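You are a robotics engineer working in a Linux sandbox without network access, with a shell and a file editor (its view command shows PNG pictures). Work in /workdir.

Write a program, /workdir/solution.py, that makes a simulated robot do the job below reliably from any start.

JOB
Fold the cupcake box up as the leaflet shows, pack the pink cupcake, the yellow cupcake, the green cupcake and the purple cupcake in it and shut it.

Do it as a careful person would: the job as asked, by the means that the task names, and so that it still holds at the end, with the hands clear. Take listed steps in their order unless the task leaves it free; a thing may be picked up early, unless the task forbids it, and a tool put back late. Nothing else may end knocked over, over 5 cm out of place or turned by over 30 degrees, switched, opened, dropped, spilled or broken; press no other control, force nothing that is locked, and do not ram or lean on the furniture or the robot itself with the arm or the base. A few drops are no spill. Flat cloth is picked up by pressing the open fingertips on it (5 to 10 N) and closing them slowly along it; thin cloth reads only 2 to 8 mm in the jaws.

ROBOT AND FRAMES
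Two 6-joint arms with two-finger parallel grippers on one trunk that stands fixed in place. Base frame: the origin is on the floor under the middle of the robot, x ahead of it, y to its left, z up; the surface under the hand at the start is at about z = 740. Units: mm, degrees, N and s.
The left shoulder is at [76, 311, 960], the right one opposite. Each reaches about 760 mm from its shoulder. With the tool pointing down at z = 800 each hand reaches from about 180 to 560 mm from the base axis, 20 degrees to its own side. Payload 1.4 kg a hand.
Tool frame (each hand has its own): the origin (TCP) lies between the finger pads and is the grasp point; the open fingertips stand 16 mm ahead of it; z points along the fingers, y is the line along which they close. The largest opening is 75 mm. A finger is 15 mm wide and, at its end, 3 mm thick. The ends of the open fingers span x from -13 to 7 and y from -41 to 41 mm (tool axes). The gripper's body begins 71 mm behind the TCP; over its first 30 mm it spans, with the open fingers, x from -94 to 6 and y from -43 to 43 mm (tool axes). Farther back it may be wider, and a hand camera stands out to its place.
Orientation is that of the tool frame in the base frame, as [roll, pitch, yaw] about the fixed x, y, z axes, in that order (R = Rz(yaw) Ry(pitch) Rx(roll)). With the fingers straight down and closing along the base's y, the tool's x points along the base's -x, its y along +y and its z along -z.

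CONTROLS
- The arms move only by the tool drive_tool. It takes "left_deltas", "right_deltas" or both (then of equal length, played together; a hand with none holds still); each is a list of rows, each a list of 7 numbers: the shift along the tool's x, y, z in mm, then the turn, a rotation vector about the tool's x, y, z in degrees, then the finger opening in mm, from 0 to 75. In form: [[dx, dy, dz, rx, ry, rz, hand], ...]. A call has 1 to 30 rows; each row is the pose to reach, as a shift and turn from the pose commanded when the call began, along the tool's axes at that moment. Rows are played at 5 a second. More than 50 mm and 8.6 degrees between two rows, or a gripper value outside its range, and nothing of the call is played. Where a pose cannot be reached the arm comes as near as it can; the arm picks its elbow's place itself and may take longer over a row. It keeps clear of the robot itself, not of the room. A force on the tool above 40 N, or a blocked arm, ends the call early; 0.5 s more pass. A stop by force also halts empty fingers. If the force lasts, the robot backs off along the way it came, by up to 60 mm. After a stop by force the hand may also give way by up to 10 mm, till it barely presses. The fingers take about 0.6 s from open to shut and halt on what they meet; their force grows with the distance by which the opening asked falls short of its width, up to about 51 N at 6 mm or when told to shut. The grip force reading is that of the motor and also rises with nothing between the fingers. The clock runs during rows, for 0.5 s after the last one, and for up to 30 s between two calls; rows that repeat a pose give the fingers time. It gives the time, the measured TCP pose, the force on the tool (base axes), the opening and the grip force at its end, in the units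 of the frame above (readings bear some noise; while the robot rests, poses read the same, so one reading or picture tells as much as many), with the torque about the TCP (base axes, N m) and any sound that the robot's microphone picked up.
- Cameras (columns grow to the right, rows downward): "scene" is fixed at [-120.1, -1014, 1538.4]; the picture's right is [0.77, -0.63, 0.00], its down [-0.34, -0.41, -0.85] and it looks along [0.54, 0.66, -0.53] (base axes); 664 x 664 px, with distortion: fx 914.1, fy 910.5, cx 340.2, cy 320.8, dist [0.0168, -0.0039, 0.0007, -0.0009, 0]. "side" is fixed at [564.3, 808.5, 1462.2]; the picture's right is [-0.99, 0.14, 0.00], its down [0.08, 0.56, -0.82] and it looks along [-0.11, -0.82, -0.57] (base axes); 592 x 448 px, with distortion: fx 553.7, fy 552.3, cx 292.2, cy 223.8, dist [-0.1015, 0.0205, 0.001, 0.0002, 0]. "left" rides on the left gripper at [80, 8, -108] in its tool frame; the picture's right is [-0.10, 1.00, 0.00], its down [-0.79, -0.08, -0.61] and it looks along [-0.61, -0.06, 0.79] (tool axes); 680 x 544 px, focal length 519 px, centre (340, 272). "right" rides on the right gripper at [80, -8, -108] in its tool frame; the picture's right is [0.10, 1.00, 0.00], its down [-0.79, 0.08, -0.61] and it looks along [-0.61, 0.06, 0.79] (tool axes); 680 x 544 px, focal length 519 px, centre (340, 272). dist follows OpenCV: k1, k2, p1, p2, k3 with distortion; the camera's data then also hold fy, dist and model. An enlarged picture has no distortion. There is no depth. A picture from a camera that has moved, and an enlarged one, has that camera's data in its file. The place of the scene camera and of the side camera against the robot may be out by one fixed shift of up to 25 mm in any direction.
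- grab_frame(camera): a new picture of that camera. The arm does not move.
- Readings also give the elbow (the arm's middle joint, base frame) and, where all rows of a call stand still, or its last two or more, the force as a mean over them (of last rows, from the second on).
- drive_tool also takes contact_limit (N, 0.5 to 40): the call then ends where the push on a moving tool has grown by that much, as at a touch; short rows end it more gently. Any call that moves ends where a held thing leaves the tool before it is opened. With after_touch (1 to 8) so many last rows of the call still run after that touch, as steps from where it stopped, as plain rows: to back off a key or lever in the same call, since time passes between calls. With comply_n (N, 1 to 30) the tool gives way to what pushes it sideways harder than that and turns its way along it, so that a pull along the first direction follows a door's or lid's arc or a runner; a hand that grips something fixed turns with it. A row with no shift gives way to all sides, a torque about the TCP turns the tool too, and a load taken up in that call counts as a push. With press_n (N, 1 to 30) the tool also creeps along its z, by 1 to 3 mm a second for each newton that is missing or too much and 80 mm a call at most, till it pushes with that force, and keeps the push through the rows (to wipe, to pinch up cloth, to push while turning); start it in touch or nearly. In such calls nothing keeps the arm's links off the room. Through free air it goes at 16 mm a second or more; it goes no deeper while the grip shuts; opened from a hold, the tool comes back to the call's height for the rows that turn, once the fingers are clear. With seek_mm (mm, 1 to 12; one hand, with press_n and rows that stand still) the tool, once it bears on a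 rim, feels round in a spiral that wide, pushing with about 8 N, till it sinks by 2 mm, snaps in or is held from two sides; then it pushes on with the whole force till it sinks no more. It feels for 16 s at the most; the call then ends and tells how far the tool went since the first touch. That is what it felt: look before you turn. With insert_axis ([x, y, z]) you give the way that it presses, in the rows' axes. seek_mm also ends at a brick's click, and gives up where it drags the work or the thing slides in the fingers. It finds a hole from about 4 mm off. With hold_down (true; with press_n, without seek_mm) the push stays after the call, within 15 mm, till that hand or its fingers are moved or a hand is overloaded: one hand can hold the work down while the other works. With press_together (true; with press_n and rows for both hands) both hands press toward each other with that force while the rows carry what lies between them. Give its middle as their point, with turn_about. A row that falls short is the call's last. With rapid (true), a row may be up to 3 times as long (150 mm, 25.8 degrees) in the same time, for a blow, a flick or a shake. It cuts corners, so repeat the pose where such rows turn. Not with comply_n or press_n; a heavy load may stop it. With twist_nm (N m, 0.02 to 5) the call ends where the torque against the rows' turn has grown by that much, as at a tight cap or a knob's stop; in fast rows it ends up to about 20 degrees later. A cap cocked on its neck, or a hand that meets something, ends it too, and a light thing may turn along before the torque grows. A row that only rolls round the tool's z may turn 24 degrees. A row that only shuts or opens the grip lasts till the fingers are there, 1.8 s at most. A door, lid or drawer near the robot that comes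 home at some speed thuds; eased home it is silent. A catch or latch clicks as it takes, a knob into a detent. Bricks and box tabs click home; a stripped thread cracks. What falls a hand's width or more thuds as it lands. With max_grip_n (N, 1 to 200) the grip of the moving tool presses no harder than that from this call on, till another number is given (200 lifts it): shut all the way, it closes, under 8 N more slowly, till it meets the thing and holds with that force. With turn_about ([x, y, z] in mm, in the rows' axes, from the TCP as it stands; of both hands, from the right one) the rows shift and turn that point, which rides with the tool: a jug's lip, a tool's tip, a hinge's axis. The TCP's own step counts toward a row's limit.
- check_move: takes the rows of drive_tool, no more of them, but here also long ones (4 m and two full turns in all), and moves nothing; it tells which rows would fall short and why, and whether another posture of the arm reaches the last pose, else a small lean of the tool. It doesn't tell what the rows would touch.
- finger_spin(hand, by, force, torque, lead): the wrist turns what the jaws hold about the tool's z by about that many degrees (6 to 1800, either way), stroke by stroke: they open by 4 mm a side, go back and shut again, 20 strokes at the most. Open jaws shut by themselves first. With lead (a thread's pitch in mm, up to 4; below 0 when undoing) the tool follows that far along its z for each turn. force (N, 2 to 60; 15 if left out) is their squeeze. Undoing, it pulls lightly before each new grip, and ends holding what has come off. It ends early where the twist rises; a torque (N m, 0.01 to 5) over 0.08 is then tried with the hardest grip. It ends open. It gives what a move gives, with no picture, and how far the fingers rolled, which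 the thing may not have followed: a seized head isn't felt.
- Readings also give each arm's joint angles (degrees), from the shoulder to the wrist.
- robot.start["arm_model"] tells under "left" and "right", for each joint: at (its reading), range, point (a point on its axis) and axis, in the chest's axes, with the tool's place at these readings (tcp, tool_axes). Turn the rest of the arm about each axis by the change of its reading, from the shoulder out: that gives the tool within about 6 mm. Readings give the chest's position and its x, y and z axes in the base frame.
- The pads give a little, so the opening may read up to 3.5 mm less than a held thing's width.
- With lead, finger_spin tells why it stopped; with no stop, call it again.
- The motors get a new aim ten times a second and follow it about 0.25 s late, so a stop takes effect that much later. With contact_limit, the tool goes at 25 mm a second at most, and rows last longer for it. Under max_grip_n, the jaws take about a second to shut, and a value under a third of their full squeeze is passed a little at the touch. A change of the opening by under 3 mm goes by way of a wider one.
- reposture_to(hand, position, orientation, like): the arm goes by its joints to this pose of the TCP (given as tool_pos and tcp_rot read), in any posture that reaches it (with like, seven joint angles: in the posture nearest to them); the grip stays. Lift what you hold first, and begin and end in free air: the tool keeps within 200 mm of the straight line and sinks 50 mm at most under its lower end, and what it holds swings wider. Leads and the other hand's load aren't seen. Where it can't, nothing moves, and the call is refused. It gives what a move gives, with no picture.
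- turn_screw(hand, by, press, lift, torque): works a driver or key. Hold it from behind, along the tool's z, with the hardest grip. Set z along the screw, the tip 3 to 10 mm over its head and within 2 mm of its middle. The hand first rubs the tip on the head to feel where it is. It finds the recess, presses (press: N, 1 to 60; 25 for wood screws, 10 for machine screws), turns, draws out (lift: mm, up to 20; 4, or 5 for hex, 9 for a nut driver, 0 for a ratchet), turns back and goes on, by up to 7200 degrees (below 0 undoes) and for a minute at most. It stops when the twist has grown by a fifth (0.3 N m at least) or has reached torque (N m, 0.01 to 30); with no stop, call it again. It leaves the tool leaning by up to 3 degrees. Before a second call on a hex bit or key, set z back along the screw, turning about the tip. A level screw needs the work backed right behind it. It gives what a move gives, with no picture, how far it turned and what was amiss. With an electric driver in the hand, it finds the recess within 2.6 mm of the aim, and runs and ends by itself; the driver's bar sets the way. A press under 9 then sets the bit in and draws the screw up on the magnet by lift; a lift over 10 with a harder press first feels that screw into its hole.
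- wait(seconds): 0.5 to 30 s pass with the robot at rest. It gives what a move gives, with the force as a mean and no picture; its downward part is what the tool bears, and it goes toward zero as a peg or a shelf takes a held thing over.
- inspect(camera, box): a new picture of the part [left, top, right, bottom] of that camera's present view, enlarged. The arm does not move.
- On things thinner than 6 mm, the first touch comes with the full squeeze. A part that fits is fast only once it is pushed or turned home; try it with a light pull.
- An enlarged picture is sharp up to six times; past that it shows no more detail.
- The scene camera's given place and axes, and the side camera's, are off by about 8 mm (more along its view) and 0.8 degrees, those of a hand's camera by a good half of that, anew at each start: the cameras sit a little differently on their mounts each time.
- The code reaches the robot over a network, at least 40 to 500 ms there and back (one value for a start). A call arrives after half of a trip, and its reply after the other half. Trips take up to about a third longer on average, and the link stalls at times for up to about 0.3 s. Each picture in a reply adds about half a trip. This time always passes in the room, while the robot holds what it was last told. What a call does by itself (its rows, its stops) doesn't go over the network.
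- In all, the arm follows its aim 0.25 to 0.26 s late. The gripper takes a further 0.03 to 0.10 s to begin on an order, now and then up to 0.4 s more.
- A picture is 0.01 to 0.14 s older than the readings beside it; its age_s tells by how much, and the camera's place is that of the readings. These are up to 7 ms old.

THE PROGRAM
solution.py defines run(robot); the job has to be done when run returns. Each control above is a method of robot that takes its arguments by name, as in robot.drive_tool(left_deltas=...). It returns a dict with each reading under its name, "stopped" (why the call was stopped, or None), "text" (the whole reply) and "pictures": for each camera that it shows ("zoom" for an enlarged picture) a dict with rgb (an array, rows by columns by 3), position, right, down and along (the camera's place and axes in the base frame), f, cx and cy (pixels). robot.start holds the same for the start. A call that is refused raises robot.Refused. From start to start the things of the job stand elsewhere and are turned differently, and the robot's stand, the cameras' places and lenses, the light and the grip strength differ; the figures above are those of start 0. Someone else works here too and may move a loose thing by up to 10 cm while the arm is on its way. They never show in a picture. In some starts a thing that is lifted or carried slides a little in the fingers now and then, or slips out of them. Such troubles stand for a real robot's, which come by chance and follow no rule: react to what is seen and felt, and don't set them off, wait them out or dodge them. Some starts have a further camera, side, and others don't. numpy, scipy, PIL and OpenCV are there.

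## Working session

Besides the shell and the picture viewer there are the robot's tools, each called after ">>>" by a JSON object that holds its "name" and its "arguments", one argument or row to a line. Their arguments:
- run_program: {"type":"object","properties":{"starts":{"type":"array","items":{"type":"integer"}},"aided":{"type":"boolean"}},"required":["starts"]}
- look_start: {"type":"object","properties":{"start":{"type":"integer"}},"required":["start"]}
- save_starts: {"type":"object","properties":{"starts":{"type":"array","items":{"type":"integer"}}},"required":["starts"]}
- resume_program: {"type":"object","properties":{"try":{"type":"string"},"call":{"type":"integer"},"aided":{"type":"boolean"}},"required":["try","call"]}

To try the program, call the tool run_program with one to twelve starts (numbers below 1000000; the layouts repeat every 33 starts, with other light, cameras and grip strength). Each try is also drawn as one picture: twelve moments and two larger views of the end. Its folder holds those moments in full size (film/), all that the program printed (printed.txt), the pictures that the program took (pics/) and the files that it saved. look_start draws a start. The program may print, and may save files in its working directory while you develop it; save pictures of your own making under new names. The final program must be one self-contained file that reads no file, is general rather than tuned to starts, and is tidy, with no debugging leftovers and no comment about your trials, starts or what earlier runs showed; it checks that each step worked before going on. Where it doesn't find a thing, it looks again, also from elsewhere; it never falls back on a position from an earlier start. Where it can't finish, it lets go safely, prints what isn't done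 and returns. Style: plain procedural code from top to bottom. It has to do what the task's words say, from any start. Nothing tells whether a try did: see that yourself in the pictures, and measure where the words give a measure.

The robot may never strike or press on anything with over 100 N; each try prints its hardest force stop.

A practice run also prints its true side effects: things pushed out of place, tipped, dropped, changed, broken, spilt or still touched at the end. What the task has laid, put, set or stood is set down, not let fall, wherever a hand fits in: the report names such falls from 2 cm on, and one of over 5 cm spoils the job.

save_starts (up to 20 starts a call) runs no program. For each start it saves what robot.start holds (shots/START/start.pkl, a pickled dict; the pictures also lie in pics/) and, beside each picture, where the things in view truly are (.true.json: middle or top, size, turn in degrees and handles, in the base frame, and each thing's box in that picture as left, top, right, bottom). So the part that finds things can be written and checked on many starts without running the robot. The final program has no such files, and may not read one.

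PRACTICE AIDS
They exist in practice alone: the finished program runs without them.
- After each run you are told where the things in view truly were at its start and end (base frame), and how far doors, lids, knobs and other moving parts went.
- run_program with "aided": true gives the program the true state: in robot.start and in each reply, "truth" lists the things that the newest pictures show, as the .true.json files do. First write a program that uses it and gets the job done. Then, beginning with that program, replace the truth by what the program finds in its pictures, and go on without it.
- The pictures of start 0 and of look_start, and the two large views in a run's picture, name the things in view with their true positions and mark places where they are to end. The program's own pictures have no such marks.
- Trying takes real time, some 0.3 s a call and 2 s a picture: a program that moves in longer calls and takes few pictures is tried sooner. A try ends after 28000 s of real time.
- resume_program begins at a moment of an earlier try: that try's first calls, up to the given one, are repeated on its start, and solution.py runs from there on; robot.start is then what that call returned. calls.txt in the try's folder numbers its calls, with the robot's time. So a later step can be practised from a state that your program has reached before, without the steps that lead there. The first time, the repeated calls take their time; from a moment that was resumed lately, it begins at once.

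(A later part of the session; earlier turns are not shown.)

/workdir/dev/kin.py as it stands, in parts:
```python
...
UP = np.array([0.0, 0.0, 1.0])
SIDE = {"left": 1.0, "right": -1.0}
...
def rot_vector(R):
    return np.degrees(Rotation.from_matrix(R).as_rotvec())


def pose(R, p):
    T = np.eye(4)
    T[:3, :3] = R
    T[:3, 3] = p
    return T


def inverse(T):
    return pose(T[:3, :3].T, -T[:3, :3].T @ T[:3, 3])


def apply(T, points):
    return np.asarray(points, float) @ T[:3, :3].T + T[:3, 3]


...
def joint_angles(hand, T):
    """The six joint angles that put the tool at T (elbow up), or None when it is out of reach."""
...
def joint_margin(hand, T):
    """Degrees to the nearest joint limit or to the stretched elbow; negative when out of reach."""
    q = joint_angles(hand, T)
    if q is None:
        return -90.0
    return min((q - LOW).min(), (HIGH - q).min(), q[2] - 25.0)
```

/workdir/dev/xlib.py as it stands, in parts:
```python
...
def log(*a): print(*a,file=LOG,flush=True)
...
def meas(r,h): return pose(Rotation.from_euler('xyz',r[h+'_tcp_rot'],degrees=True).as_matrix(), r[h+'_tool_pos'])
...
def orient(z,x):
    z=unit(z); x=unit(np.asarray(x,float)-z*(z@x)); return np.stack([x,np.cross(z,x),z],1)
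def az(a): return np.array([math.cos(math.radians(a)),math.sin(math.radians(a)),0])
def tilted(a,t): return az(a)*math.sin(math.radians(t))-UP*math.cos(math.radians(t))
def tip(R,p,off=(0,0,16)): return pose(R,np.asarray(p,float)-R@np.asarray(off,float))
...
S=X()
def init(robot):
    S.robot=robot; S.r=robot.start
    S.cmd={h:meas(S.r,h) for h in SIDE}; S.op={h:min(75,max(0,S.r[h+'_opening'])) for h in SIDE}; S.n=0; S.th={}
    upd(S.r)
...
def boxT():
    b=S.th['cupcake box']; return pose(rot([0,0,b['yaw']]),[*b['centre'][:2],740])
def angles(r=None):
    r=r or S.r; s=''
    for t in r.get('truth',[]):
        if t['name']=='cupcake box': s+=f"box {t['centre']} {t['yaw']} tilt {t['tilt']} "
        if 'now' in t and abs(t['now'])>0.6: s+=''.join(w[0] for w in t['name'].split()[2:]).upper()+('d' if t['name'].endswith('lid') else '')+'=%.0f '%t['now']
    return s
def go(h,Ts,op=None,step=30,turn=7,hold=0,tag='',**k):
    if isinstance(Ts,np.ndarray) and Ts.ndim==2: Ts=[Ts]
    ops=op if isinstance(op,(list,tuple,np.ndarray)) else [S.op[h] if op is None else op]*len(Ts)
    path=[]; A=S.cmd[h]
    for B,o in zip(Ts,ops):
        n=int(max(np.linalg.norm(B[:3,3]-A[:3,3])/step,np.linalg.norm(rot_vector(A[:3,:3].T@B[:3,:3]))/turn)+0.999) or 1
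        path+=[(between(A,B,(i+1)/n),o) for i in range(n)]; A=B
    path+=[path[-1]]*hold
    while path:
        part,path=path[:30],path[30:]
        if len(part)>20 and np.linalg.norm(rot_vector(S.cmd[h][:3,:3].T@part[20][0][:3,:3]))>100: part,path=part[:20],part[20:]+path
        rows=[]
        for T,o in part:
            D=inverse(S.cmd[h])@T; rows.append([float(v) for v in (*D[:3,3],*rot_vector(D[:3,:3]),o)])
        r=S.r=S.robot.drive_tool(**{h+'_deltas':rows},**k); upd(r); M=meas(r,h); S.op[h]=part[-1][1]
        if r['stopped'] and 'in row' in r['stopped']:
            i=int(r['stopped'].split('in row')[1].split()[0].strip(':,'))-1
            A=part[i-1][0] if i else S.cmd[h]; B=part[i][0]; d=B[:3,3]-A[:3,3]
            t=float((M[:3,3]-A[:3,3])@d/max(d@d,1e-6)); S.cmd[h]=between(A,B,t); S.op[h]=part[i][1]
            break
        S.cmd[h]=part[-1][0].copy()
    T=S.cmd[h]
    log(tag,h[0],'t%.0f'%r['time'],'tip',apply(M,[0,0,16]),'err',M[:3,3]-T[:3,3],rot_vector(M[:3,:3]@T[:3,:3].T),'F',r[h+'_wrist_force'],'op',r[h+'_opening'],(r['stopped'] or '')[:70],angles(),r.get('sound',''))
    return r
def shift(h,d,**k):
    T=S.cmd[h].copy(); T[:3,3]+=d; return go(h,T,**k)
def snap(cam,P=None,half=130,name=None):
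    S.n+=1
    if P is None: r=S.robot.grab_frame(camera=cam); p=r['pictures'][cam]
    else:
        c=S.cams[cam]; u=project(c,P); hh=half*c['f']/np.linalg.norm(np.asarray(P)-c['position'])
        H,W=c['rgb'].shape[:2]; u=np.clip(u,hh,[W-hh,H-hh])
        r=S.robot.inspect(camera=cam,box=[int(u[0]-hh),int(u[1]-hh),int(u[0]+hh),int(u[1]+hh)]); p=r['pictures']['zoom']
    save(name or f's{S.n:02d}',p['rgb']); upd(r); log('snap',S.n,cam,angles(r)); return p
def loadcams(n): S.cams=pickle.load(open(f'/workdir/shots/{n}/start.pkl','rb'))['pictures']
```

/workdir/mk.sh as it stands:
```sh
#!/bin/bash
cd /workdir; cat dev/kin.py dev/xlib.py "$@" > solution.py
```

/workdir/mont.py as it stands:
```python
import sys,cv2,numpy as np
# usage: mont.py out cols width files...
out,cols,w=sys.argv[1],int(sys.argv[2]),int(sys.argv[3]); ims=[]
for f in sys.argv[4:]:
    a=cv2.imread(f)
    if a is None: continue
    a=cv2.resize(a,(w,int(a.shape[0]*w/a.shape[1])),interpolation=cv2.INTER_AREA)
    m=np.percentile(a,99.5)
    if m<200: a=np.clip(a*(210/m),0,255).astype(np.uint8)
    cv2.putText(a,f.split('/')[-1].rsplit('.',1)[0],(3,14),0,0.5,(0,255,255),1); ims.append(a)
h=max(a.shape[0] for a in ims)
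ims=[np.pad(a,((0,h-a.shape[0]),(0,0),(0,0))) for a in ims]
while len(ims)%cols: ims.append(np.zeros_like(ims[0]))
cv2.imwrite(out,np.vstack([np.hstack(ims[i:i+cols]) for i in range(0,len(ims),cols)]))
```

View /workdir/pics/m.png

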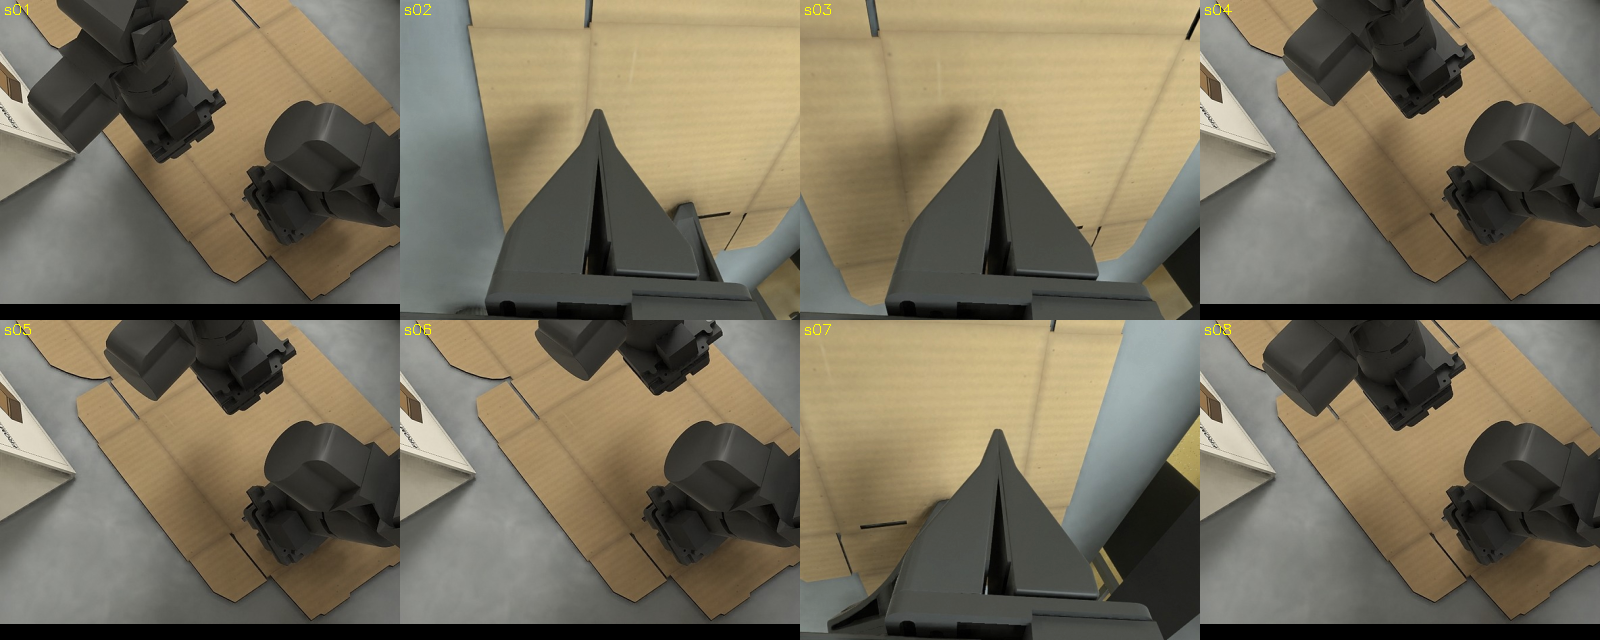

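```bash
cd /workdir; cat >> dev/kin.py <<'EOF'


def chain(hand, q):
    """Tool pose for these joint angles, with a point on each joint's axis and the axes."""
    s = SIDE[hand]
    azimuth = math.radians(-s * q[0])
    radial = np.array([math.cos(azimuth), math.sin(azimuth), 0.0])
    lateral = np.array([-radial[1], radial[0], 0.0])

    def leaning(angle):
        return radial * math.sin(math.radians(angle)) + UP * math.cos(math.radians(angle))

    pitch = q[1] + q[2] + q[3]
    base = np.array([60.0, 300.0 * s, 960.0])
    shoulder = base + 20.0 * radial
    elbow = shoulder + 264.0 * leaning(q[1])
    wrist = elbow + 252.2 * leaning(q[1] + q[2] - 13.75)
    swivel = wrist + 74.0 * leaning(pitch)
    x0 = leaning(pitch + 90.0)
    swing = math.radians(s * (q[4] - 90.0))
    z = leaning(pitch) * math.cos(swing) + lateral * math.sin(swing)
    y0 = lateral * math.cos(swing) - leaning(pitch) * math.sin(swing)
    roll = math.radians(-s * q[5])
    x = x0 * math.cos(roll) + y0 * math.sin(roll)
    y = y0 * math.cos(roll) - x0 * math.sin(roll)
    T = pose(np.stack([x, y, z], 1), swivel + 166.2 * z + 44.2 * x)
    return (T, np.array([base, shoulder, elbow, wrist, swivel, swivel]),
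            np.array([-s * UP, lateral, lateral, lateral, -s * x0, -s * z]))
EOF
cat >> dev/xlib.py <<'EOF'
KP=np.array([80,80,80,10,10,10.])
def loaded(h,T,F,off=(0,0,16)):
    q=joint_angles(h,T); _,p,a=chain(h,q)
    tau=np.cross(a,(apply(T,off)-p)/1000)@np.asarray(F,float)
    return chain(h,q+np.degrees(tau/KP))[0]
def felt(h,off=(0,0,16)):
    M=meas(S.r,h); q=joint_angles(h,M); _,p,a=chain(h,q); dq=joint_angles(h,S.cmd[h])-q
    J=np.cross(a,(apply(M,off)-p)/1000); w=1/np.array([.5,.5,.5,.1,.1,.1])
    return np.linalg.lstsq(J*w[:,None],np.radians(dq)*KP*w,rcond=None)[0],dq
def chk(h,T):
    m=joint_margin(h,T)
    if m<1: raise RuntimeError(f'reach {h} {m} {T[:3,3]} {joint_angles(h,T)}')
    return T
EOF
cat > sl.sh <<'EOF'
#!/bin/bash
cd /workdir; d=$(ls -d runs/* | tail -1); cat $d/log.txt | sed 's/stopped in row.*tool ch[a-z ]*/STOP/; s/box \[//; s/\.0\b//g; s/  */ /g; s/tilt 0 //; s/, /,/g; s/\[ /[/g' | cut -c1-${1:-170}
EOF
chmod +x sl.sh; python3 dev/v4.py | head -1
cat > dev/e2.py <<'EOF'
def run(robot):
    init(robot); loadcams(19); B=boxT(); b=lambda *p: apply(B,p); d=lambda *v: B[:3,:3]@np.array(v,float)
    go('left',pose(orient(-UP,az(180)),[300,150,950]),op=0)
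    RL=orient(tilted(-70,25),az(160))
    go('left',chk('left',tip(RL,b(-20,-60,30))))
    shift('left',[0,0,-70],contact_limit=2); T=meas(S.r,'left')
    go('left',[loaded('left',T,[0,0,-f]) for f in (5,10,15,20)],hold=2); log(felt('left'),S.r['left_wrist_force'])
    R=orient(-UP*.97+d(-1,0,0)*.26,d(0,1,0))
    T=tip(R,b(148,40,40)); go('right',pose(T[:3,:3],[300,-250,900]),op=0); go('right',chk('right',T))
    shift('right',[0,0,-70],contact_limit=3); shift('right',[0,0,-3],hold=1)
    snap('right')
    for i in range(5): shift('right',d(-9,0,0),hold=1); log(felt('right'))
    snap('right')
    for i in range(12):
        th=np.radians(i*8+4); shift('right',d(-np.sin(th),0,np.cos(th))*7.4,hold=1); log(felt('right'))
        if i%4==3: snap('right')
    snap('scene',b(60,0,20),150)
    shift('right',d(70,0,10),hold=2)
    for i in range(3): r=robot.wait(seconds=4); log(angles(r))
    snap('scene',b(60,0,20),150)
EOF
./mk.sh dev/e2.py
```

```text
2.2737367544323206e-13
```

>>> {"name": "run_program", "arguments": {
  "starts": [19],
  "aided": true
}}

```text
start 19: the program ran to its end; ended at 53 s after 36 calls; force stops 0; side effects: cake box front is still touched; picture: runs/008_start19/film.png
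truly, at the start (base frame, mm): cupcake box middle [367.0, -119.0, 741.0], turned -167.0 degrees; pink cupcake middle [401.0, 106.0, 761.0], turned -45.0 degrees; cupcake box inside top [367.0, -121.0, 743.0], turned -167.0 degrees; yellow cupcake middle [296.0, 183.0, 761.0], turned -137.0 degrees; green cupcake middle [505.0, 77.0, 761.0], turned -40.0 degrees; purple cupcake middle [370.0, 189.0, 761.0], turned -112.0 degrees; cupcake box right side middle [266.0, -142.0, 741.0], turned to -0.0 degrees (shut 90.0, open 0.0); cupcake box right front ear middle [243.0, -37.0, 741.0], turned to -0.0 degrees (shut 90.0, open 0.0); cupcake box right back ear middle [290.0, -247.0, 741.0], turned to 0.0 degrees (shut 90.0, open 0.0); cupcake box inner wall middle [330.0, 44.0, 741.0], turned to -0.0 degrees (shut 90.0, open 0.0); cupcake box front wall middle [343.0, -14.0, 741.0], turned to -0.0 degrees (shut 90.0, open 0.0); cupcake box back wall middle [391.0, -225.0, 741.0], turned to -0.0 degrees (shut 90.0, open 0.0); cupcake box wall top middle [336.0, 16.0, 741.0], turned to -0.0 degrees (shut 90.0, open 0.0); cupcake box left side middle [467.0, -96.0, 741.0], turned to -0.0 degrees (shut 90.0, open 0.0); cupcake box left front ear middle [443.0, 9.0, 741.0], turned to -0.0 degrees (shut 90.0, open 0.0); cupcake box left back ear middle [491.0, -201.0, 741.0], turned to 0.0 degrees (shut 90.0, open 0.0)
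truly, at the end (base frame, mm): cupcake box middle [367.0, -119.0, 742.0], turned -167.0 degrees; pink cupcake middle [401.0, 106.0, 761.0], turned -45.0 degrees; cupcake box inside top [367.0, -121.0, 743.0], turned -167.0 degrees; yellow cupcake middle [296.0, 183.0, 761.0], turned -137.0 degrees; green cupcake middle [505.0, 77.0, 761.0], turned -40.0 degrees; purple cupcake middle [370.0, 189.0, 761.0], turned -112.0 degrees; cupcake box front wall middle [343.0, -13.0, 741.0], turned to 0.0 degrees (shut 90.0, open 0.0); cupcake box wall top middle [336.0, 16.0, 741.0], turned to 0.0 degrees (shut 90.0, open 0.0); cupcake box inner wall middle [330.0, 44.0, 742.0], turned to -0.0 degrees (shut 90.0, open 0.0); cupcake box left front ear middle [443.0, 9.0, 742.0], turned to 0.1 degrees (shut 90.0, open 0.0); cupcake box right front ear middle [242.0, -37.0, 742.0], turned to 0.1 degrees (shut 90.0, open 0.0); cupcake box left side middle [467.0, -96.0, 742.0], turned to 0.0 degrees (shut 90.0, open 0.0); cupcake box right side middle [266.0, -142.0, 742.0], turned to 0.0 degrees (shut 90.0, open 0.0); cupcake box right back ear middle [290.0, -247.0, 742.0], turned to -0.0 degrees (shut 90.0, open 0.0); cupcake box back wall middle [391.0, -225.0, 742.0], turned to -0.1 degrees (shut 90.0, open 0.0); cupcake box right lid wing middle [324.0, -349.0, 742.0], turned to -0.0 degrees (shut 90.0, open 0.0)
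truly, parts that move: cupcake box right side turns from 90 (shut) to 0 (open) degrees: -0 at the start, -0 to -0 on the way, 0 at the end; cupcake box right front ear turns from 90 (shut) to 0 (open) degrees: -0 at the start, -0 to 0.1 on the way, 0.1 at the end; cupcake box right back ear turns from 90 (shut) to 0 (open) degrees: 0 at the start, 0 to 0 on the way, -0 at the end; cupcake box inner wall turns from 90 (shut) to 0 (open) degrees: -0 at the start, -0 to -0 on the way, -0 at the end; cupcake box front wall turns from 90 (shut) to 0 (open) degrees: -0 at the start, -0 to -0 on the way, 0 at the end; cupcake box back wall turns from 90 (shut) to 0 (open) degrees: -0 at the start, -0.1 to -0 on the way, -0.1 at the end; cupcake box wall top turns from 90 (shut) to 0 (open) degrees: -0 at the start, -0 to -0 on the way, 0 at the end; cupcake box left side turns from 90 (shut) to 0 (open) degrees: -0 at the start, -0 to -0 on the way, 0 at the end
```

```bash
cd /workdir; d=$(ls -d runs/* | tail -1); ./sl.sh | sed 's/array//g'; python3 mont.py pics/m.png 4 400 $d/s0[1-9].jpg
```

```text
 l t2 tip [300.7 151.1 936.1] err [0.7 1. 2.1] [0.2 -0.1 -0.3] F [-0.2,0.2,0.3] op 0.1 367,-119,741] -167 
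 l t4 tip [371.9 -52.1 774.4] err [-1.1 3.8 4.4] [0.4 0. 0.4] F [-1.4,1.5,-0.2] op 0.1 367,-119,741] -167 
 l t6 tip [372.3 -53.6 763.5] err [-0.7 2.3 0. ] [0.4 0. 0.3] F [0.5,0.2,0] op 0.1 STOP[367,-119,741] -167 
 l t8 tip [358.6 -32. 742.4] err [32.7 -44.4 45.5] [-10.2 -5.8 0.4] F [0.7,0,15.8] op 0.1 367,-119,742] -167 
(([-0.5,0.1,-15.5]),([-0. ,4.8,2.9,3.6,3.6,-1.1])) [0.7,0,15.8]
 r t11 tip [303.7 -249.3 884.9] err [-0.3 -0.2 0.4] [-0.1 0.1 -0.1] F [1.2,1,0.8] op 0.1 367,-119,742] -167 
 r t13 tip [237.1 -196.7 788.5] err [5.3 -5.5 8.5] [0.4 0.2 0. ] F [0.3,-0.6,0.7] op 0.1 367,-119,742] -167 
 r t14 tip [237.1 -196.8 788.5] err [5.3 -5.6 78.5] [0.4 0.2 0. ] F [0,-0.5,0] op 0.1 367,-119,742] -167 
 r t15 tip [237. -196.8 788.3] err [5.2 -5.6 81.3] [0.4 0.2 0. ] F [-0.2,0,1] op 0.1 367,-119,742] -167 
snap 1 right 367,-119,742] -167 
 r t16 tip [244.5 -195.8 786.3] err [4. -6.5 79.3] [-0. 0.2 -0.1] F [-1.2,-0.6,1.1] op 0.1 367,-119,742] -167 
(([70.8,-9.2,-167. ]),([2.3,26.5,3.6,-30. ,0.6,2.2]))
 r t18 tip [253.8 -194.8 786.6] err [4.5 -7.5 79.6] [-0.1 0.1 -0.2] F [-0.9,0.7,-1] op 0.1 367,-119,742] -167 
(([67.7,-9.3,-158.2]),([2.4,25.5,3.5,-28.8,0.5,2.2]))
 r t19 tip [263. -192.6 787.2] err [4.9 -7.4 80.2] [-0.1 -0. -0.2] F [-1,-0.1,0.7] op 0.1 367,-119,742] -167 
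(([64.8,-9. ,-149.9]),([2.4,24.5,3.4,-27.7,0.4,2.2]))
 r t20 tip [271.6 -191.6 787. ] err [4.8 -8.4 80. ] [-0.2 0.1 -0.2] F [-1.3,0.4,1.1] op 0.1 367,-119,742] -167 
(([61.2,-8.9,-141.2]),([2.4,23.6,3.3,-26.7,0.4,2.2]))
 r t21 tip [280.2 -189.2 787.1] err [4.6 -8. 80.1] [-0.2 0.1 -0.2] F [-0.2,-0.2,0.5] op 0.1 367,-119,742] -167 
(([58. ,-8.5,-133.2]),([2.3,22.6,3.2,-25.8,0.3,2. ]))
snap 2 right 367,-119,742] -167 
 r t22 tip [281.4 -188.7 792.6] err [5.3 -7.6 78.3] [-0.2 0.1 -0.2] F [0.1,-0.4,-1] op 0.1 367,-119,742] -167 
(([55. ,-7.6,-125.3]),([2.3,21.3,3.9,-25.2,0.4,2.1]))
 r t24 tip [283.5 -188.3 800.3] err [5.9 -7.6 78.7] [-0.1 -0. -0.2] F [0.6,0.3,-1.1] op 0.1 367,-119,742] -167 
(([53.2,-6.8,-119.8]),([2.4,20.6,4.6,-25. ,0.4,2.2]))
 r t25 tip [285.7 -187.5 808. ] err [5.6 -7.4 79.5] [-0.2 0.1 -0.2] F [-0.3,0,-0.9] op 0.1 367,-119,742] -167 
(([51.2,-6.3,-114.6]),([2.3,19.8,5.4,-25.1,0.3,2. ]))
 r t26 tip [288.2 -187.2 814.4] err [4.7 -7.8 79.3] [-0.1 0.1 -0.2] F [-0.1,1.1,-0.3] op 0.1 367,-119,742] -167 
(([49.2,-5.7,-109.2]),([2.2,19.1,5.7,-24.7,0.4,2. ]))
snap 3 right 367,-119,742] -167 
 r t27 tip [293.6 -185.5 820.2] err [5.8 -7.1 79.1] [0. -0.1 -0.2] F [-1,1,0.3] op 0.1 367,-119,742] -167 
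(([46.9,-5. ,-102.7]),([2.2,18. ,6.1,-23.8,0.4,2. ]))
 r t28 tip [299.3 -184.6 826.6] err [6.5 -7.4 80.1] [-0.1 -0.1 -0.2] F [-0.1,0.1,-0.1] op 0.1 367,-119,742] -167 
(([45. ,-4.6,-97.7]),([2.3,17.2,6.7,-23.7,0.4,2.1]))
 r t30 tip [304. -182.1 831.1] err [5.5 -6.2 80.1] [0. -0.2 -0.1] F [-0.1,0,0.6] op 0.1 367,-119,742] -167 
(([43.4,-4.2,-93.2]),([1.9,16.5,6.9,-23. ,0.3,1.8]))
 r t31 tip [310.5 -181.4 834.6] err [5.8 -6.9 79.9] [0. -0.2 -0.2] F [0.4,-0.1,0] op 0.1 367,-119,742] -167 
(([41.3,-3.9,-88.2]),([2. ,15.8,7. ,-22.4,0.3,1.8]))
snap 4 right 367,-119,742] -167 
 r t32 tip [318. -179.9 837.2] err [6.6 -7. 79.7] [0.1 -0.3 -0.2] F [-0.7,-0.3,0.2] op 0.1 367,-119,742] -167 
(([39.4,-3.6,-83.3]),([2.1,15.1,7.1,-21.7,0.3,1.9]))
 r t33 tip [324.4 -177.9 839.7] err [6. -6.6 80.4] [0.1 -0.3 -0.2] F [0.1,1.6,0.4] op 0.1 367,-119,742] -167 
(([38.2,-3.4,-80.3]),([1.9,14.7,7.2,-21.4,0.3,1.7]))
 r t34 tip [332. -175.9 840. ] err [6.4 -6.2 79.9] [0.1 -0.3 -0.3] F [-0.3,-0.3,0] op 0.1 367,-119,742] -167 
(([36.5,-3.2,-76.3]),([1.8,14. ,7.2,-20.9,0.2,1.5]))
 r t36 tip [339.3 -174.5 840.3] err [6.5 -6.5 80.5] [0.1 -0.3 -0.2] F [-1.4,0.1,0] op 0.1 367,-119,742] -167 
(([35.5,-3. ,-73.7]),([1.8,13.8,7.1,-20.5,0.3,1.6]))
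snap 5 right 367,-119,742] -167 
snap 6 scene 367,-119,742] -167 
 r t38 tip [272. -187.1 849.9] err [7.5 -3.6 80.2] [0.5 0.1 0.1] F [-0.2,0.1,0.7] op 0.1 367,-119,742] -167 
367,-119,742] -167 
367,-119,742] -167 
367,-119,742] -167 
snap 7 scene 367,-119,742] -167 
```

View /workdir/pics/m.png

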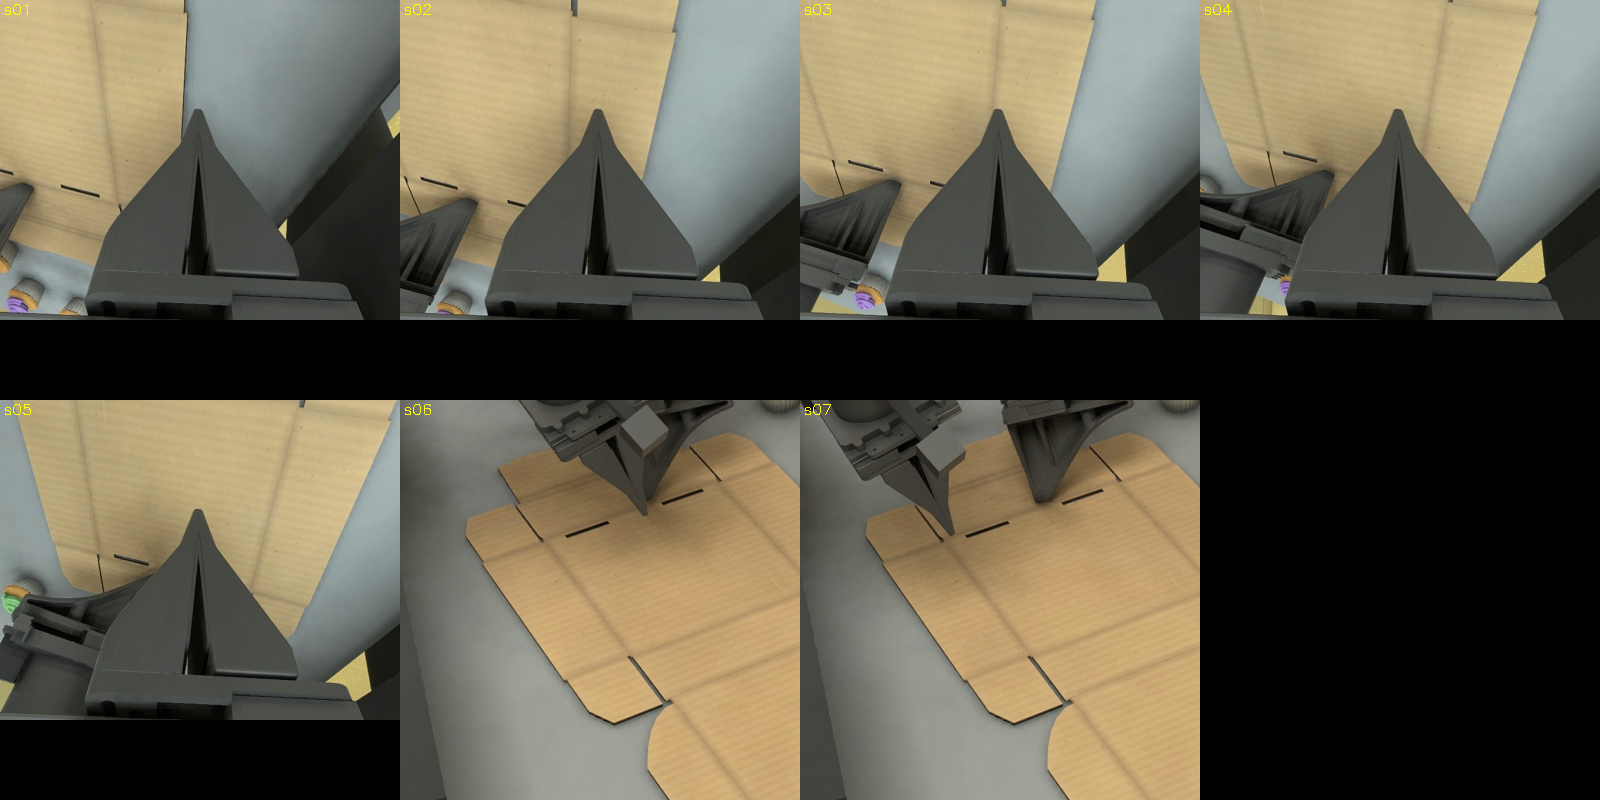

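```bash
cd /workdir
cat >> dev/xlib.py <<'EOF'
def ask(h,T):
    D=inverse(S.cmd[h])@T
    t=S.robot.check_move(**{h+'_deltas':[[float(v) for v in (*D[:3,3],*rot_vector(D[:3,:3]),S.op[h])]]})['text']
    if 'every row' not in t: log('CHECK',T[:3,3],t)
    return 'every row' in t
EOF
python3 - <<'EOF'
s=open('/workdir/dev/xlib.py').read()
s=s.replace("""log(tag,h[0],'t%.0f'%r['time'],'tip',apply(M,[0,0,16]),'err',M[:3,3]-T[:3,3],rot_vector(M[:3,:3]@T[:3,:3].T),'F',r[h+'_wrist_force'],'op',r[h+'_opening'],(r['stopped'] or '')[:70],angles(),r.get('sound',''))""",
"""try: F=felt(h)[0]
    except Exception: F=None
    Bi=inverse(S.B) if hasattr(S,'B') else np.eye(4)
    if tag is not None: log(tag,h[0],'t%.0f'%r['time'],apply(Bi@M,[0,0,16]),'F',None if F is None else Bi[:3,:3]@F,'op',r[h+'_opening'],(r['stopped'] or '')[:70],angles(),[l for l in r['text'].split('\\n') if 'sound' in l or 'click' in l or 'hear' in l] or '')""")
s=s.replace("""if t['name']=='cupcake box': s+=f"box {t['centre']} {t['yaw']} tilt {t['tilt']} \"""","""if t['name']=='cupcake box' and (t['centre'][:2],t['yaw'],t['tilt'])!=getattr(S,'lastbox',0): S.lastbox=(t['centre'][:2],t['yaw'],t['tilt']); s+=f"box {t['centre']} {t['yaw']} tilt {t['tilt']} \"""")
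open('/workdir/dev/xlib.py','w').write(s)
EOF
cat > dev/e2.py <<'EOF'
def run(robot):
    init(robot); loadcams(12); B=S.B=boxT(); b=lambda *p: apply(B,p); d=lambda *v: B[:3,:3]@np.array(v,float)
    go('left',pose(orient(-UP,az(180)),[350,150,950]),op=0)
    RL=orient(tilted(-60,25),az(180))
    go('left',chk('left',tip(RL,b(-30,-50,30))))
    shift('left',[0,0,-70],contact_limit=4); T=meas(S.r,'left')
    go('left',[loaded('left',T,[0,0,-f]) for f in (5,10,15,20)],hold=2)
    R=orient(-UP*.97+d(-1,0,0)*.26,d(0,1,0))
    T=tip(R,b(148,40,40)); go('right',pose(T[:3,:3],[330,-200,900]),op=0); ask('right',T); go('right',chk('right',T))
    shift('right',[0,0,-70],contact_limit=4); shift('right',[0,0,-3],hold=1)
    snap('right')
    for i in range(5): shift('right',d(-9,0,0),hold=1)
    snap('right')
    for i in range(12):
        th=np.radians(i*8+4); shift('right',d(-np.sin(th),0,np.cos(th))*7.4,hold=1)
        if i%4==3: snap('right')
    snap('scene',b(60,0,20),150)
    shift('right',d(70,0,10),hold=2)
    for i in range(3): r=robot.wait(seconds=4); log(angles(r))
    snap('scene',b(60,0,20),150)
EOF
./mk.sh dev/e2.py
```

```text
(no output)
```

>>> {"name": "run_program", "arguments": {
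  "starts": [12],
  "aided": true
}}

```text
start 12: the program ran to its end; ended at 49 s after 37 calls; force stops 0; side effects: cake box is still touched; picture: runs/009_start12/film.png
truly, at the start (base frame, mm): cupcake box middle [460.0, -31.0, 741.0], turned -169.0 degrees; pink cupcake middle [489.0, 248.0, 761.0], turned -169.0 degrees; cupcake box inside top [460.0, -33.0, 743.0], turned -169.0 degrees; yellow cupcake middle [649.0, 124.0, 761.0], turned 170.0 degrees; green cupcake middle [346.0, 222.0, 761.0], turned 104.0 degrees; purple cupcake middle [311.0, 138.0, 761.0], turned -167.0 degrees; cupcake box right side middle [359.0, -50.0, 741.0], turned to -0.0 degrees (shut 90.0, open 0.0); cupcake box right front ear middle [339.0, 55.0, 741.0], turned to -0.0 degrees (shut 90.0, open 0.0); cupcake box right back ear middle [379.0, -156.0, 741.0], turned to 0.0 degrees (shut 90.0, open 0.0); cupcake box front wall middle [440.0, 75.0, 741.0], turned to -0.0 degrees (shut 90.0, open 0.0); cupcake box wall top middle [434.0, 105.0, 741.0], turned to -0.0 degrees (shut 90.0, open 0.0); cupcake box inner wall middle [428.0, 134.0, 741.0], turned to -0.0 degrees (shut 90.0, open 0.0); cupcake box back wall middle [480.0, -137.0, 741.0], turned to -0.0 degrees (shut 90.0, open 0.0); cupcake box right lid wing middle [409.0, -259.0, 741.0], turned to 0.0 degrees (shut 90.0, open 0.0); cupcake box left side middle [561.0, -12.0, 741.0], turned to -0.0 degrees (shut 90.0, open 0.0); cupcake box left front ear middle [541.0, 94.0, 741.0], turned to -0.0 degrees (shut 90.0, open 0.0)
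truly, at the end (base frame, mm): cupcake box middle [470.0, -33.0, 741.0], turned -165.0 degrees; pink cupcake middle [489.0, 248.0, 761.0], turned -169.0 degrees; cupcake box inside top [471.0, -35.0, 743.0], turned -165.0 degrees; yellow cupcake middle [649.0, 124.0, 761.0], turned 170.0 degrees; green cupcake middle [346.0, 222.0, 761.0], turned 104.0 degrees; purple cupcake middle [311.0, 138.0, 761.0], turned -167.0 degrees; cupcake box front wall middle [442.0, 71.0, 742.0], turned to 0.0 degrees (shut 90.0, open 0.0); cupcake box right side middle [370.0, -60.0, 742.0], turned to 0.4 degrees (shut 90.0, open 0.0); cupcake box wall top middle [434.0, 100.0, 742.0], turned to -0.0 degrees (shut 90.0, open 0.0); cupcake box left front ear middle [541.0, 98.0, 742.0], turned to 0.0 degrees (shut 90.0, open 0.0); cupcake box left side middle [570.0, -6.0, 742.0], turned to 0.0 degrees (shut 90.0, open 0.0); cupcake box right back ear middle [399.0, -164.0, 742.0], turned to 0.0 degrees (shut 90.0, open 0.0); cupcake box inner wall middle [426.0, 129.0, 742.0], turned to -0.0 degrees (shut 90.0, open 0.0); cupcake box right front ear middle [342.0, 44.0, 742.0], turned to 0.0 degrees (shut 90.0, open 0.0); cupcake box back wall middle [498.0, -138.0, 741.0], turned to 0.0 degrees (shut 90.0, open 0.0); cupcake box left back ear middle [598.0, -110.0, 742.0], turned to 0.0 degrees (shut 90.0, open 0.0)
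truly, parts that move: cupcake box right side turns from 90 (shut) to 0 (open) degrees: -0 at the start, -0 to 0.5 on the way, 0.4 at the end; cupcake box right front ear turns from 90 (shut) to 0 (open) degrees: -0 at the start, -0 to -0 on the way, 0 at the end; cupcake box right back ear turns from 90 (shut) to 0 (open) degrees: 0 at the start, 0 to 0 on the way, 0 at the end; cupcake box front wall turns from 90 (shut) to 0 (open) degrees: -0 at the start, -0 to -0 on the way, 0 at the end; cupcake box wall top turns from 90 (shut) to 0 (open) degrees: -0 at the start, -0 to -0 on the way, -0 at the end; cupcake box inner wall turns from 90 (shut) to 0 (open) degrees: -0 at the start, -0 to -0 on the way, -0 at the end; cupcake box back wall turns from 90 (shut) to 0 (open) degrees: -0 at the start, -0 to -0 on the way, 0 at the end; cupcake box right lid wing turns from 90 (shut) to 0 (open) degrees: 0 at the start, 0 to 0 on the way, 0 at the end
```

```bash
cd /workdir; d=$(ls -d runs/* | tail -1); ./sl.sh; python3 mont.py pics/m.png 4 400 $d/s0[1-9].jpg
```

```text
 l t1 [76.9 -200.3 194.2] F [-0.2 0.1 0.1] op 0 460,-31,741] -169 
 l t4 [-29.5 -52.5 31. ] F [0.1 0.5 -0.6] op 0 
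 l t6 [-31. -50.8 1.4] F [0.2 -0. 0.1] op 0 STOP[461,-32,741] -169 
 l t8 [-29.9 -55.4 -2.2] F [0.2 0.3 -19.5] op 0 
 r t12 [155.3 141.7 144.8] F [-0. -0.2 -0.1] op 0 
 r t13 [148.7 41.2 40.4] F [-0.2 0.1 -0.3] op 0 
 r t16 [147.2 40.5 6.6] F [0.2 0.1 0.5] op 0 STOP[461,-33,741] -169 
 r t17 [147.3 40.5 6.3] F [-0.8 0.3 -2. ] op 0 
snap 1 right 
 r t18 [146.5 41.8 5.8] F [-2.3 0.5 -3.9] op 0 
 r t19 [146.1 42.2 5.4] F [-4.1 1. -6. ] op 0 
 r t20 [145.7 42.7 4.7] F [-5.6 1.5 -7.4] op 0 
 r t21 [131.4 42.5 5.2] F [-4.9 1.4 -6.2] op 0 
 r t22 [130.7 42.9 4.8] F [-6.1 1.5 -7.9] op 0 
snap 2 right 
 r t23 [118.4 44.8 7.5] F [-2.4 0.4 -1.2] op 0 470,-33,742] -165 
 r t24 [110.2 41.6 12.1] F [-0.4 0.1 2. ] op 0 
 r t25 [101.6 39. 20.4] F [0.5 0.3 2.6] op 0 
 r t26 [98.4 38.3 26.4] F [0.6 0.3 2.7] op 0 
snap 3 right 
 r t27 [93.5 38.9 32.6] F [0.6 0.2 2.6] op 0 
 r t28 [88.1 40.1 38. ] F [0.8 0.1 2.6] op 0 
 r t29 [81.5 40. 44.2] F [0.5 0.2 1.8] op 0 
 r t30 [73.1 39.4 51.7] F [0. 0.3 0. ] op 0 
snap 4 right 
 r t31 [66.3 39.3 55. ] F [-0. 0.3 -0.2] op 0 
 r t32 [59.8 39.1 56.3] F [0. 0.3 -0.1] op 0 
 r t33 [51.8 38.9 57.7] F [-0. 0.3 -0.4] op 0 
 r t34 [44.6 39. 56.9] F [0.1 0.2 -0.1] op 0 
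snap 5 right 
snap 6 scene 
 r t35 [114. 40.4 62.2] F [0.9 -0.2 2.7] op 0 



snap 7 scene 
```

View /workdir/pics/m.png

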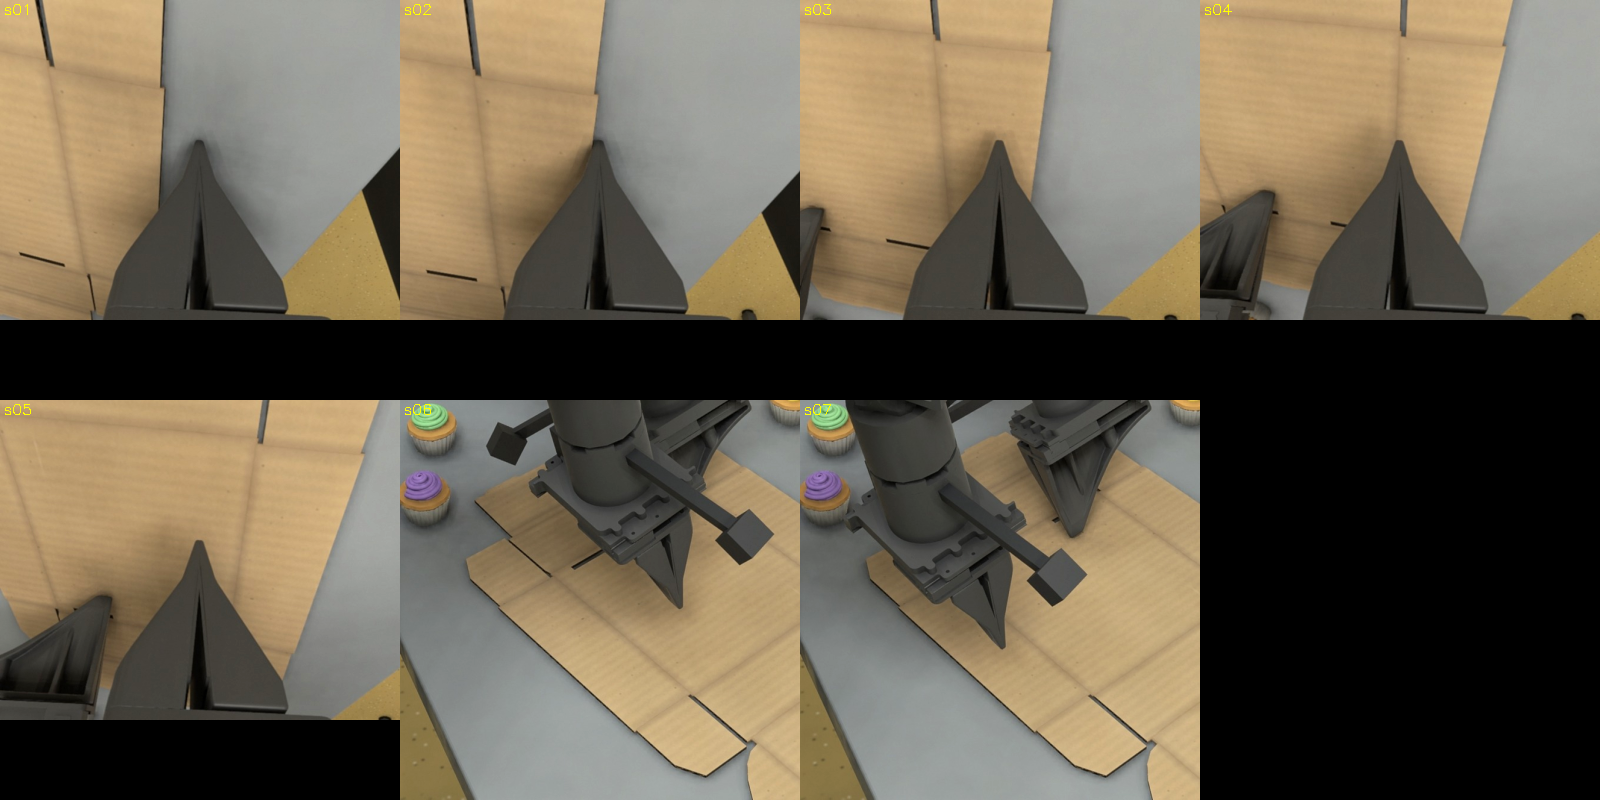

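```bash
cd /workdir; cat > dev/e2.py <<'EOF'
def run(robot):
    init(robot); loadcams(12); B=S.B=boxT(); b=lambda *p: apply(B,p); d=lambda *v: B[:3,:3]@np.array(v,float)
    go('left',pose(orient(-UP,az(180)),[350,150,950]),op=0,tag=None)
    RL=orient(tilted(-60,25),az(180))
    go('left',chk('left',tip(RL,b(-30,-10,30))),tag=None)
    shift('left',[0,0,-70],contact_limit=4,tag=None); T=meas(S.r,'left')
    go('left',[loaded('left',T,[0,0,-f]) for f in (5,10,15,20,25)],hold=2)
    go('right',pose(orient(-UP,d(0,1,0)),[330,-200,900]),op=0,tag=None)
    for tilt in (15,0,30):
        R=orient(-UP*math.cos(math.radians(tilt))+d(-1,0,0)*math.sin(math.radians(tilt)),d(0,1,0))
        T=tip(R,b(141,10,25)); ask('right',T); go('right',chk('right',T),tag=None)
        shift('right',[0,0,-70],contact_limit=4); z0=apply(inverse(B)@meas(S.r,'right'),[0,0,16])[2]
        P=lambda x,z,fx,fz: loaded('right',tip(R,b(x,10,z0+z)),d(fx,0,fz))
        go('right',[P(x,0,-1,-1) for x in (140,137,134,131,128)],hold=1)
        go('right',[P(131,0,-f,-1) for f in (2,3,4,5,6)],hold=1)
        x0=apply(inverse(B)@meas(S.r,'right'),[0,0,16])[0]
        for fz in (1,2,3,4,5,6,7): go('right',P(x0,0,-6,fz),hold=1)
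        snap('right')
        go('right',P(150,25,0,0))
        if S.th['right side']['now']>5: break
EOF
./mk.sh dev/e2.py
```

```text
(no output)
```

>>> {"name": "run_program", "arguments": {
  "starts": [12],
  "aided": true
}}

```text
start 12: the program ran to its end; ended at 58 s after 47 calls; force stops 0; side effects: none; picture: runs/010_start12/film.png
truly, at the start (base frame, mm): cupcake box middle [460.0, -31.0, 741.0], turned -169.0 degrees; pink cupcake middle [489.0, 248.0, 761.0], turned -169.0 degrees; cupcake box inside top [460.0, -33.0, 743.0], turned -169.0 degrees; yellow cupcake middle [649.0, 124.0, 761.0], turned 170.0 degrees; green cupcake middle [346.0, 222.0, 761.0], turned 104.0 degrees; purple cupcake middle [311.0, 138.0, 761.0], turned -167.0 degrees; cupcake box right side middle [359.0, -50.0, 741.0], turned to -0.0 degrees (shut 90.0, open 0.0); cupcake box right front ear middle [339.0, 55.0, 741.0], turned to -0.0 degrees (shut 90.0, open 0.0); cupcake box right back ear middle [379.0, -156.0, 741.0], turned to 0.0 degrees (shut 90.0, open 0.0); cupcake box front wall middle [440.0, 75.0, 741.0], turned to -0.0 degrees (shut 90.0, open 0.0); cupcake box wall top middle [434.0, 105.0, 741.0], turned to -0.0 degrees (shut 90.0, open 0.0); cupcake box inner wall middle [428.0, 134.0, 741.0], turned to -0.0 degrees (shut 90.0, open 0.0); cupcake box back wall middle [480.0, -137.0, 741.0], turned to -0.0 degrees (shut 90.0, open 0.0); cupcake box right lid wing middle [409.0, -259.0, 741.0], turned to 0.0 degrees (shut 90.0, open 0.0); cupcake box left side middle [561.0, -12.0, 741.0], turned to -0.0 degrees (shut 90.0, open 0.0); cupcake box left front ear middle [541.0, 94.0, 741.0], turned to -0.0 degrees (shut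 90.0, open 0.0)
truly, at the end (base frame, mm): cupcake box middle [497.0, -28.0, 742.0], turned -171.0 degrees; pink cupcake middle [489.0, 248.0, 761.0], turned -169.0 degrees; cupcake box inside top [498.0, -30.0, 743.0], turned -171.0 degrees; yellow cupcake middle [649.0, 124.0, 761.0], turned 170.0 degrees; green cupcake middle [346.0, 222.0, 761.0], turned 104.0 degrees; purple cupcake middle [311.0, 138.0, 761.0], turned -167.0 degrees; cupcake box front wall middle [481.0, 79.0, 742.0], turned to -0.0 degrees (shut 90.0, open 0.0); cupcake box left side middle [599.0, -12.0, 742.0], turned to 0.0 degrees (shut 90.0, open 0.0); cupcake box right side middle [395.0, -44.0, 742.0], turned to -0.0 degrees (shut 90.0, open 0.0); cupcake box wall top middle [476.0, 108.0, 742.0], turned to 0.0 degrees (shut 90.0, open 0.0); cupcake box right back ear middle [412.0, -150.0, 742.0], turned to 0.0 degrees (shut 90.0, open 0.0); cupcake box left front ear middle [582.0, 94.0, 742.0], turned to 0.0 degrees (shut 90.0, open 0.0); cupcake box back wall middle [514.0, -135.0, 742.0], turned to 0.0 degrees (shut 90.0, open 0.0); cupcake box right front ear middle [379.0, 62.0, 742.0], turned to 0.1 degrees (shut 90.0, open 0.0); cupcake box inner wall middle [471.0, 137.0, 742.0], turned to -0.0 degrees (shut 90.0, open 0.0); cupcake box left back ear middle [616.0, -118.0, 742.0], turned to 0.0 degrees (shut 90.0, open 0.0)
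truly, parts that move: cupcake box right side turns from 90 (shut) to 0 (open) degrees: -0 at the start, -0 to -0 on the way, -0 at the end; cupcake box right front ear turns from 90 (shut) to 0 (open) degrees: -0 at the start, -0 to 0.1 on the way, 0.1 at the end; cupcake box right back ear turns from 90 (shut) to 0 (open) degrees: 0 at the start, 0 to 0 on the way, 0 at the end; cupcake box front wall turns from 90 (shut) to 0 (open) degrees: -0 at the start, -0 to -0 on the way, -0 at the end; cupcake box wall top turns from 90 (shut) to 0 (open) degrees: -0 at the start, -0 to -0 on the way, 0 at the end; cupcake box inner wall turns from 90 (shut) to 0 (open) degrees: -0 at the start, -0 to -0 on the way, -0 at the end; cupcake box back wall turns from 90 (shut) to 0 (open) degrees: -0 at the start, -0 to -0 on the way, 0 at the end; cupcake box right lid wing turns from 90 (shut) to 0 (open) degrees: 0 at the start, 0 to 0 on the way, 0 at the end
```

```bash
cd /workdir; d=$(ls -d runs/* | tail -1); ./sl.sh
```

```text
 l t9 [-30.5 -18.3 -4.9] F [0.3 0.1 -24.2] op 0 461,-32,741] -169 
 r t16 [140. 10.8 7.1] F [0.1 0.1 0.4] op 0.1 STOP[461,-33,741] -169 
 r t18 [130.9 9.7 6.6] F [-1.3 0.3 -1.2] op 0.1 
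 r t20 [98.1 0.9 18.8] F [-0.3 -0.2 1.1] op 0.1 473,-31,741] -168 
 r t21 [81.4 1.1 17.1] F [-3.7 0.2 -0.6] op 0.1 474,-30,741] -168 
 r t22 [82. 1.5 17.5] F [-4.1 0.2 -0.1] op 0.1 
 r t23 [81.6 2. 18. ] F [-4.1 0.1 0.7] op 0.1 
 r t24 [81.1 2.1 18.4] F [-4.1 0.1 1.6] op 0.1 
 r t25 [80.7 2.4 18.7] F [-3.9 0.1 2.6] op 0.1 
 r t26 [80.2 2.7 19.3] F [-4. -0. 3.2] op 0.1 
 r t27 [79.4 3.6 20.6] F [-4. -0.2 3.6] op 0.1 
snap 1 right 
 r t28 [148.7 11.6 30.3] F [0.5 -0.3 1.6] op 0.1 473,-32,741] -168 
 r t32 [141.2 11.2 4. ] F [0.2 -0.2 0.1] op 0.1 STOP
 r t33 [122.1 8.2 3.8] F [-0. 0.1 -0.2] op 0.1 
 r t35 [104.3 6. 5.4] F [-1.9 -0.5 1.5] op 0.1 487,-31,742] -169 
 r t36 [94.4 8.4 5.8] F [-3.5 -0.6 1.5] op 0.1 496,-29,742] -171 
 r t37 [94.2 8.6 6.2] F [-3.5 -0.6 2.3] op 0.1 
 r t38 [94.1 8.5 6.2] F [-3.4 -0.6 3.3] op 0.1 497,-29,742] -171 
 r t39 [94. 8.5 6.2] F [-3.4 -0.6 4.3] op 0.1 497,-28,742] -171 
 r t40 [93.9 8.5 6.3] F [-3.3 -0.6 5.3] op 0.1 
 r t41 [93.9 8.4 6.3] F [-3.3 -0.7 6.3] op 0.1 
 r t42 [93.8 8.4 6.3] F [-3.2 -0.7 7.3] op 0.1 
snap 2 right 
 r t43 [159.2 10.9 14.6] F [-0.1 -0.1 8. ] op 0.1 
 r t46 [152.2 9.6 9.8] F [-5.7 1.3 -5.7] op 0.1 STOP
 r t48 [143.6 10.7 9.7] F [-8.2 1.6 -8.7] op 0.1 
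 r t50 [116.5 -0.5 23.5] F [-5.7 1. -4.2] op 0.1 
 r t51 [94.3 -3.9 34.2] F [-7. 1.2 -5.6] op 0.1 
 r t52 [90.9 -3.7 36. ] F [-5.7 1.1 -4. ] op 0.1 
 r t53 [88.9 -3.5 37.4] F [-5. 1. -2.9] op 0.1 
 r t54 [85.9 -3.9 40.8] F [-5.1 0.7 -2.8] op 0.1 
 r t55 [82.1 -5.7 44.3] F [-4.7 0.9 -2.1] op 0.1 
 r t56 [79.8 -5.8 47.7] F [-4.8 0.8 -2.2] op 0.1 
 r t57 [76.5 -6.2 51.4] F [-4.3 0.8 -1.8] op 0.1 
snap 3 right 
 r t58 [160.2 11.2 33.4] F [-4.3 0.9 -3.9] op 0.1 
```

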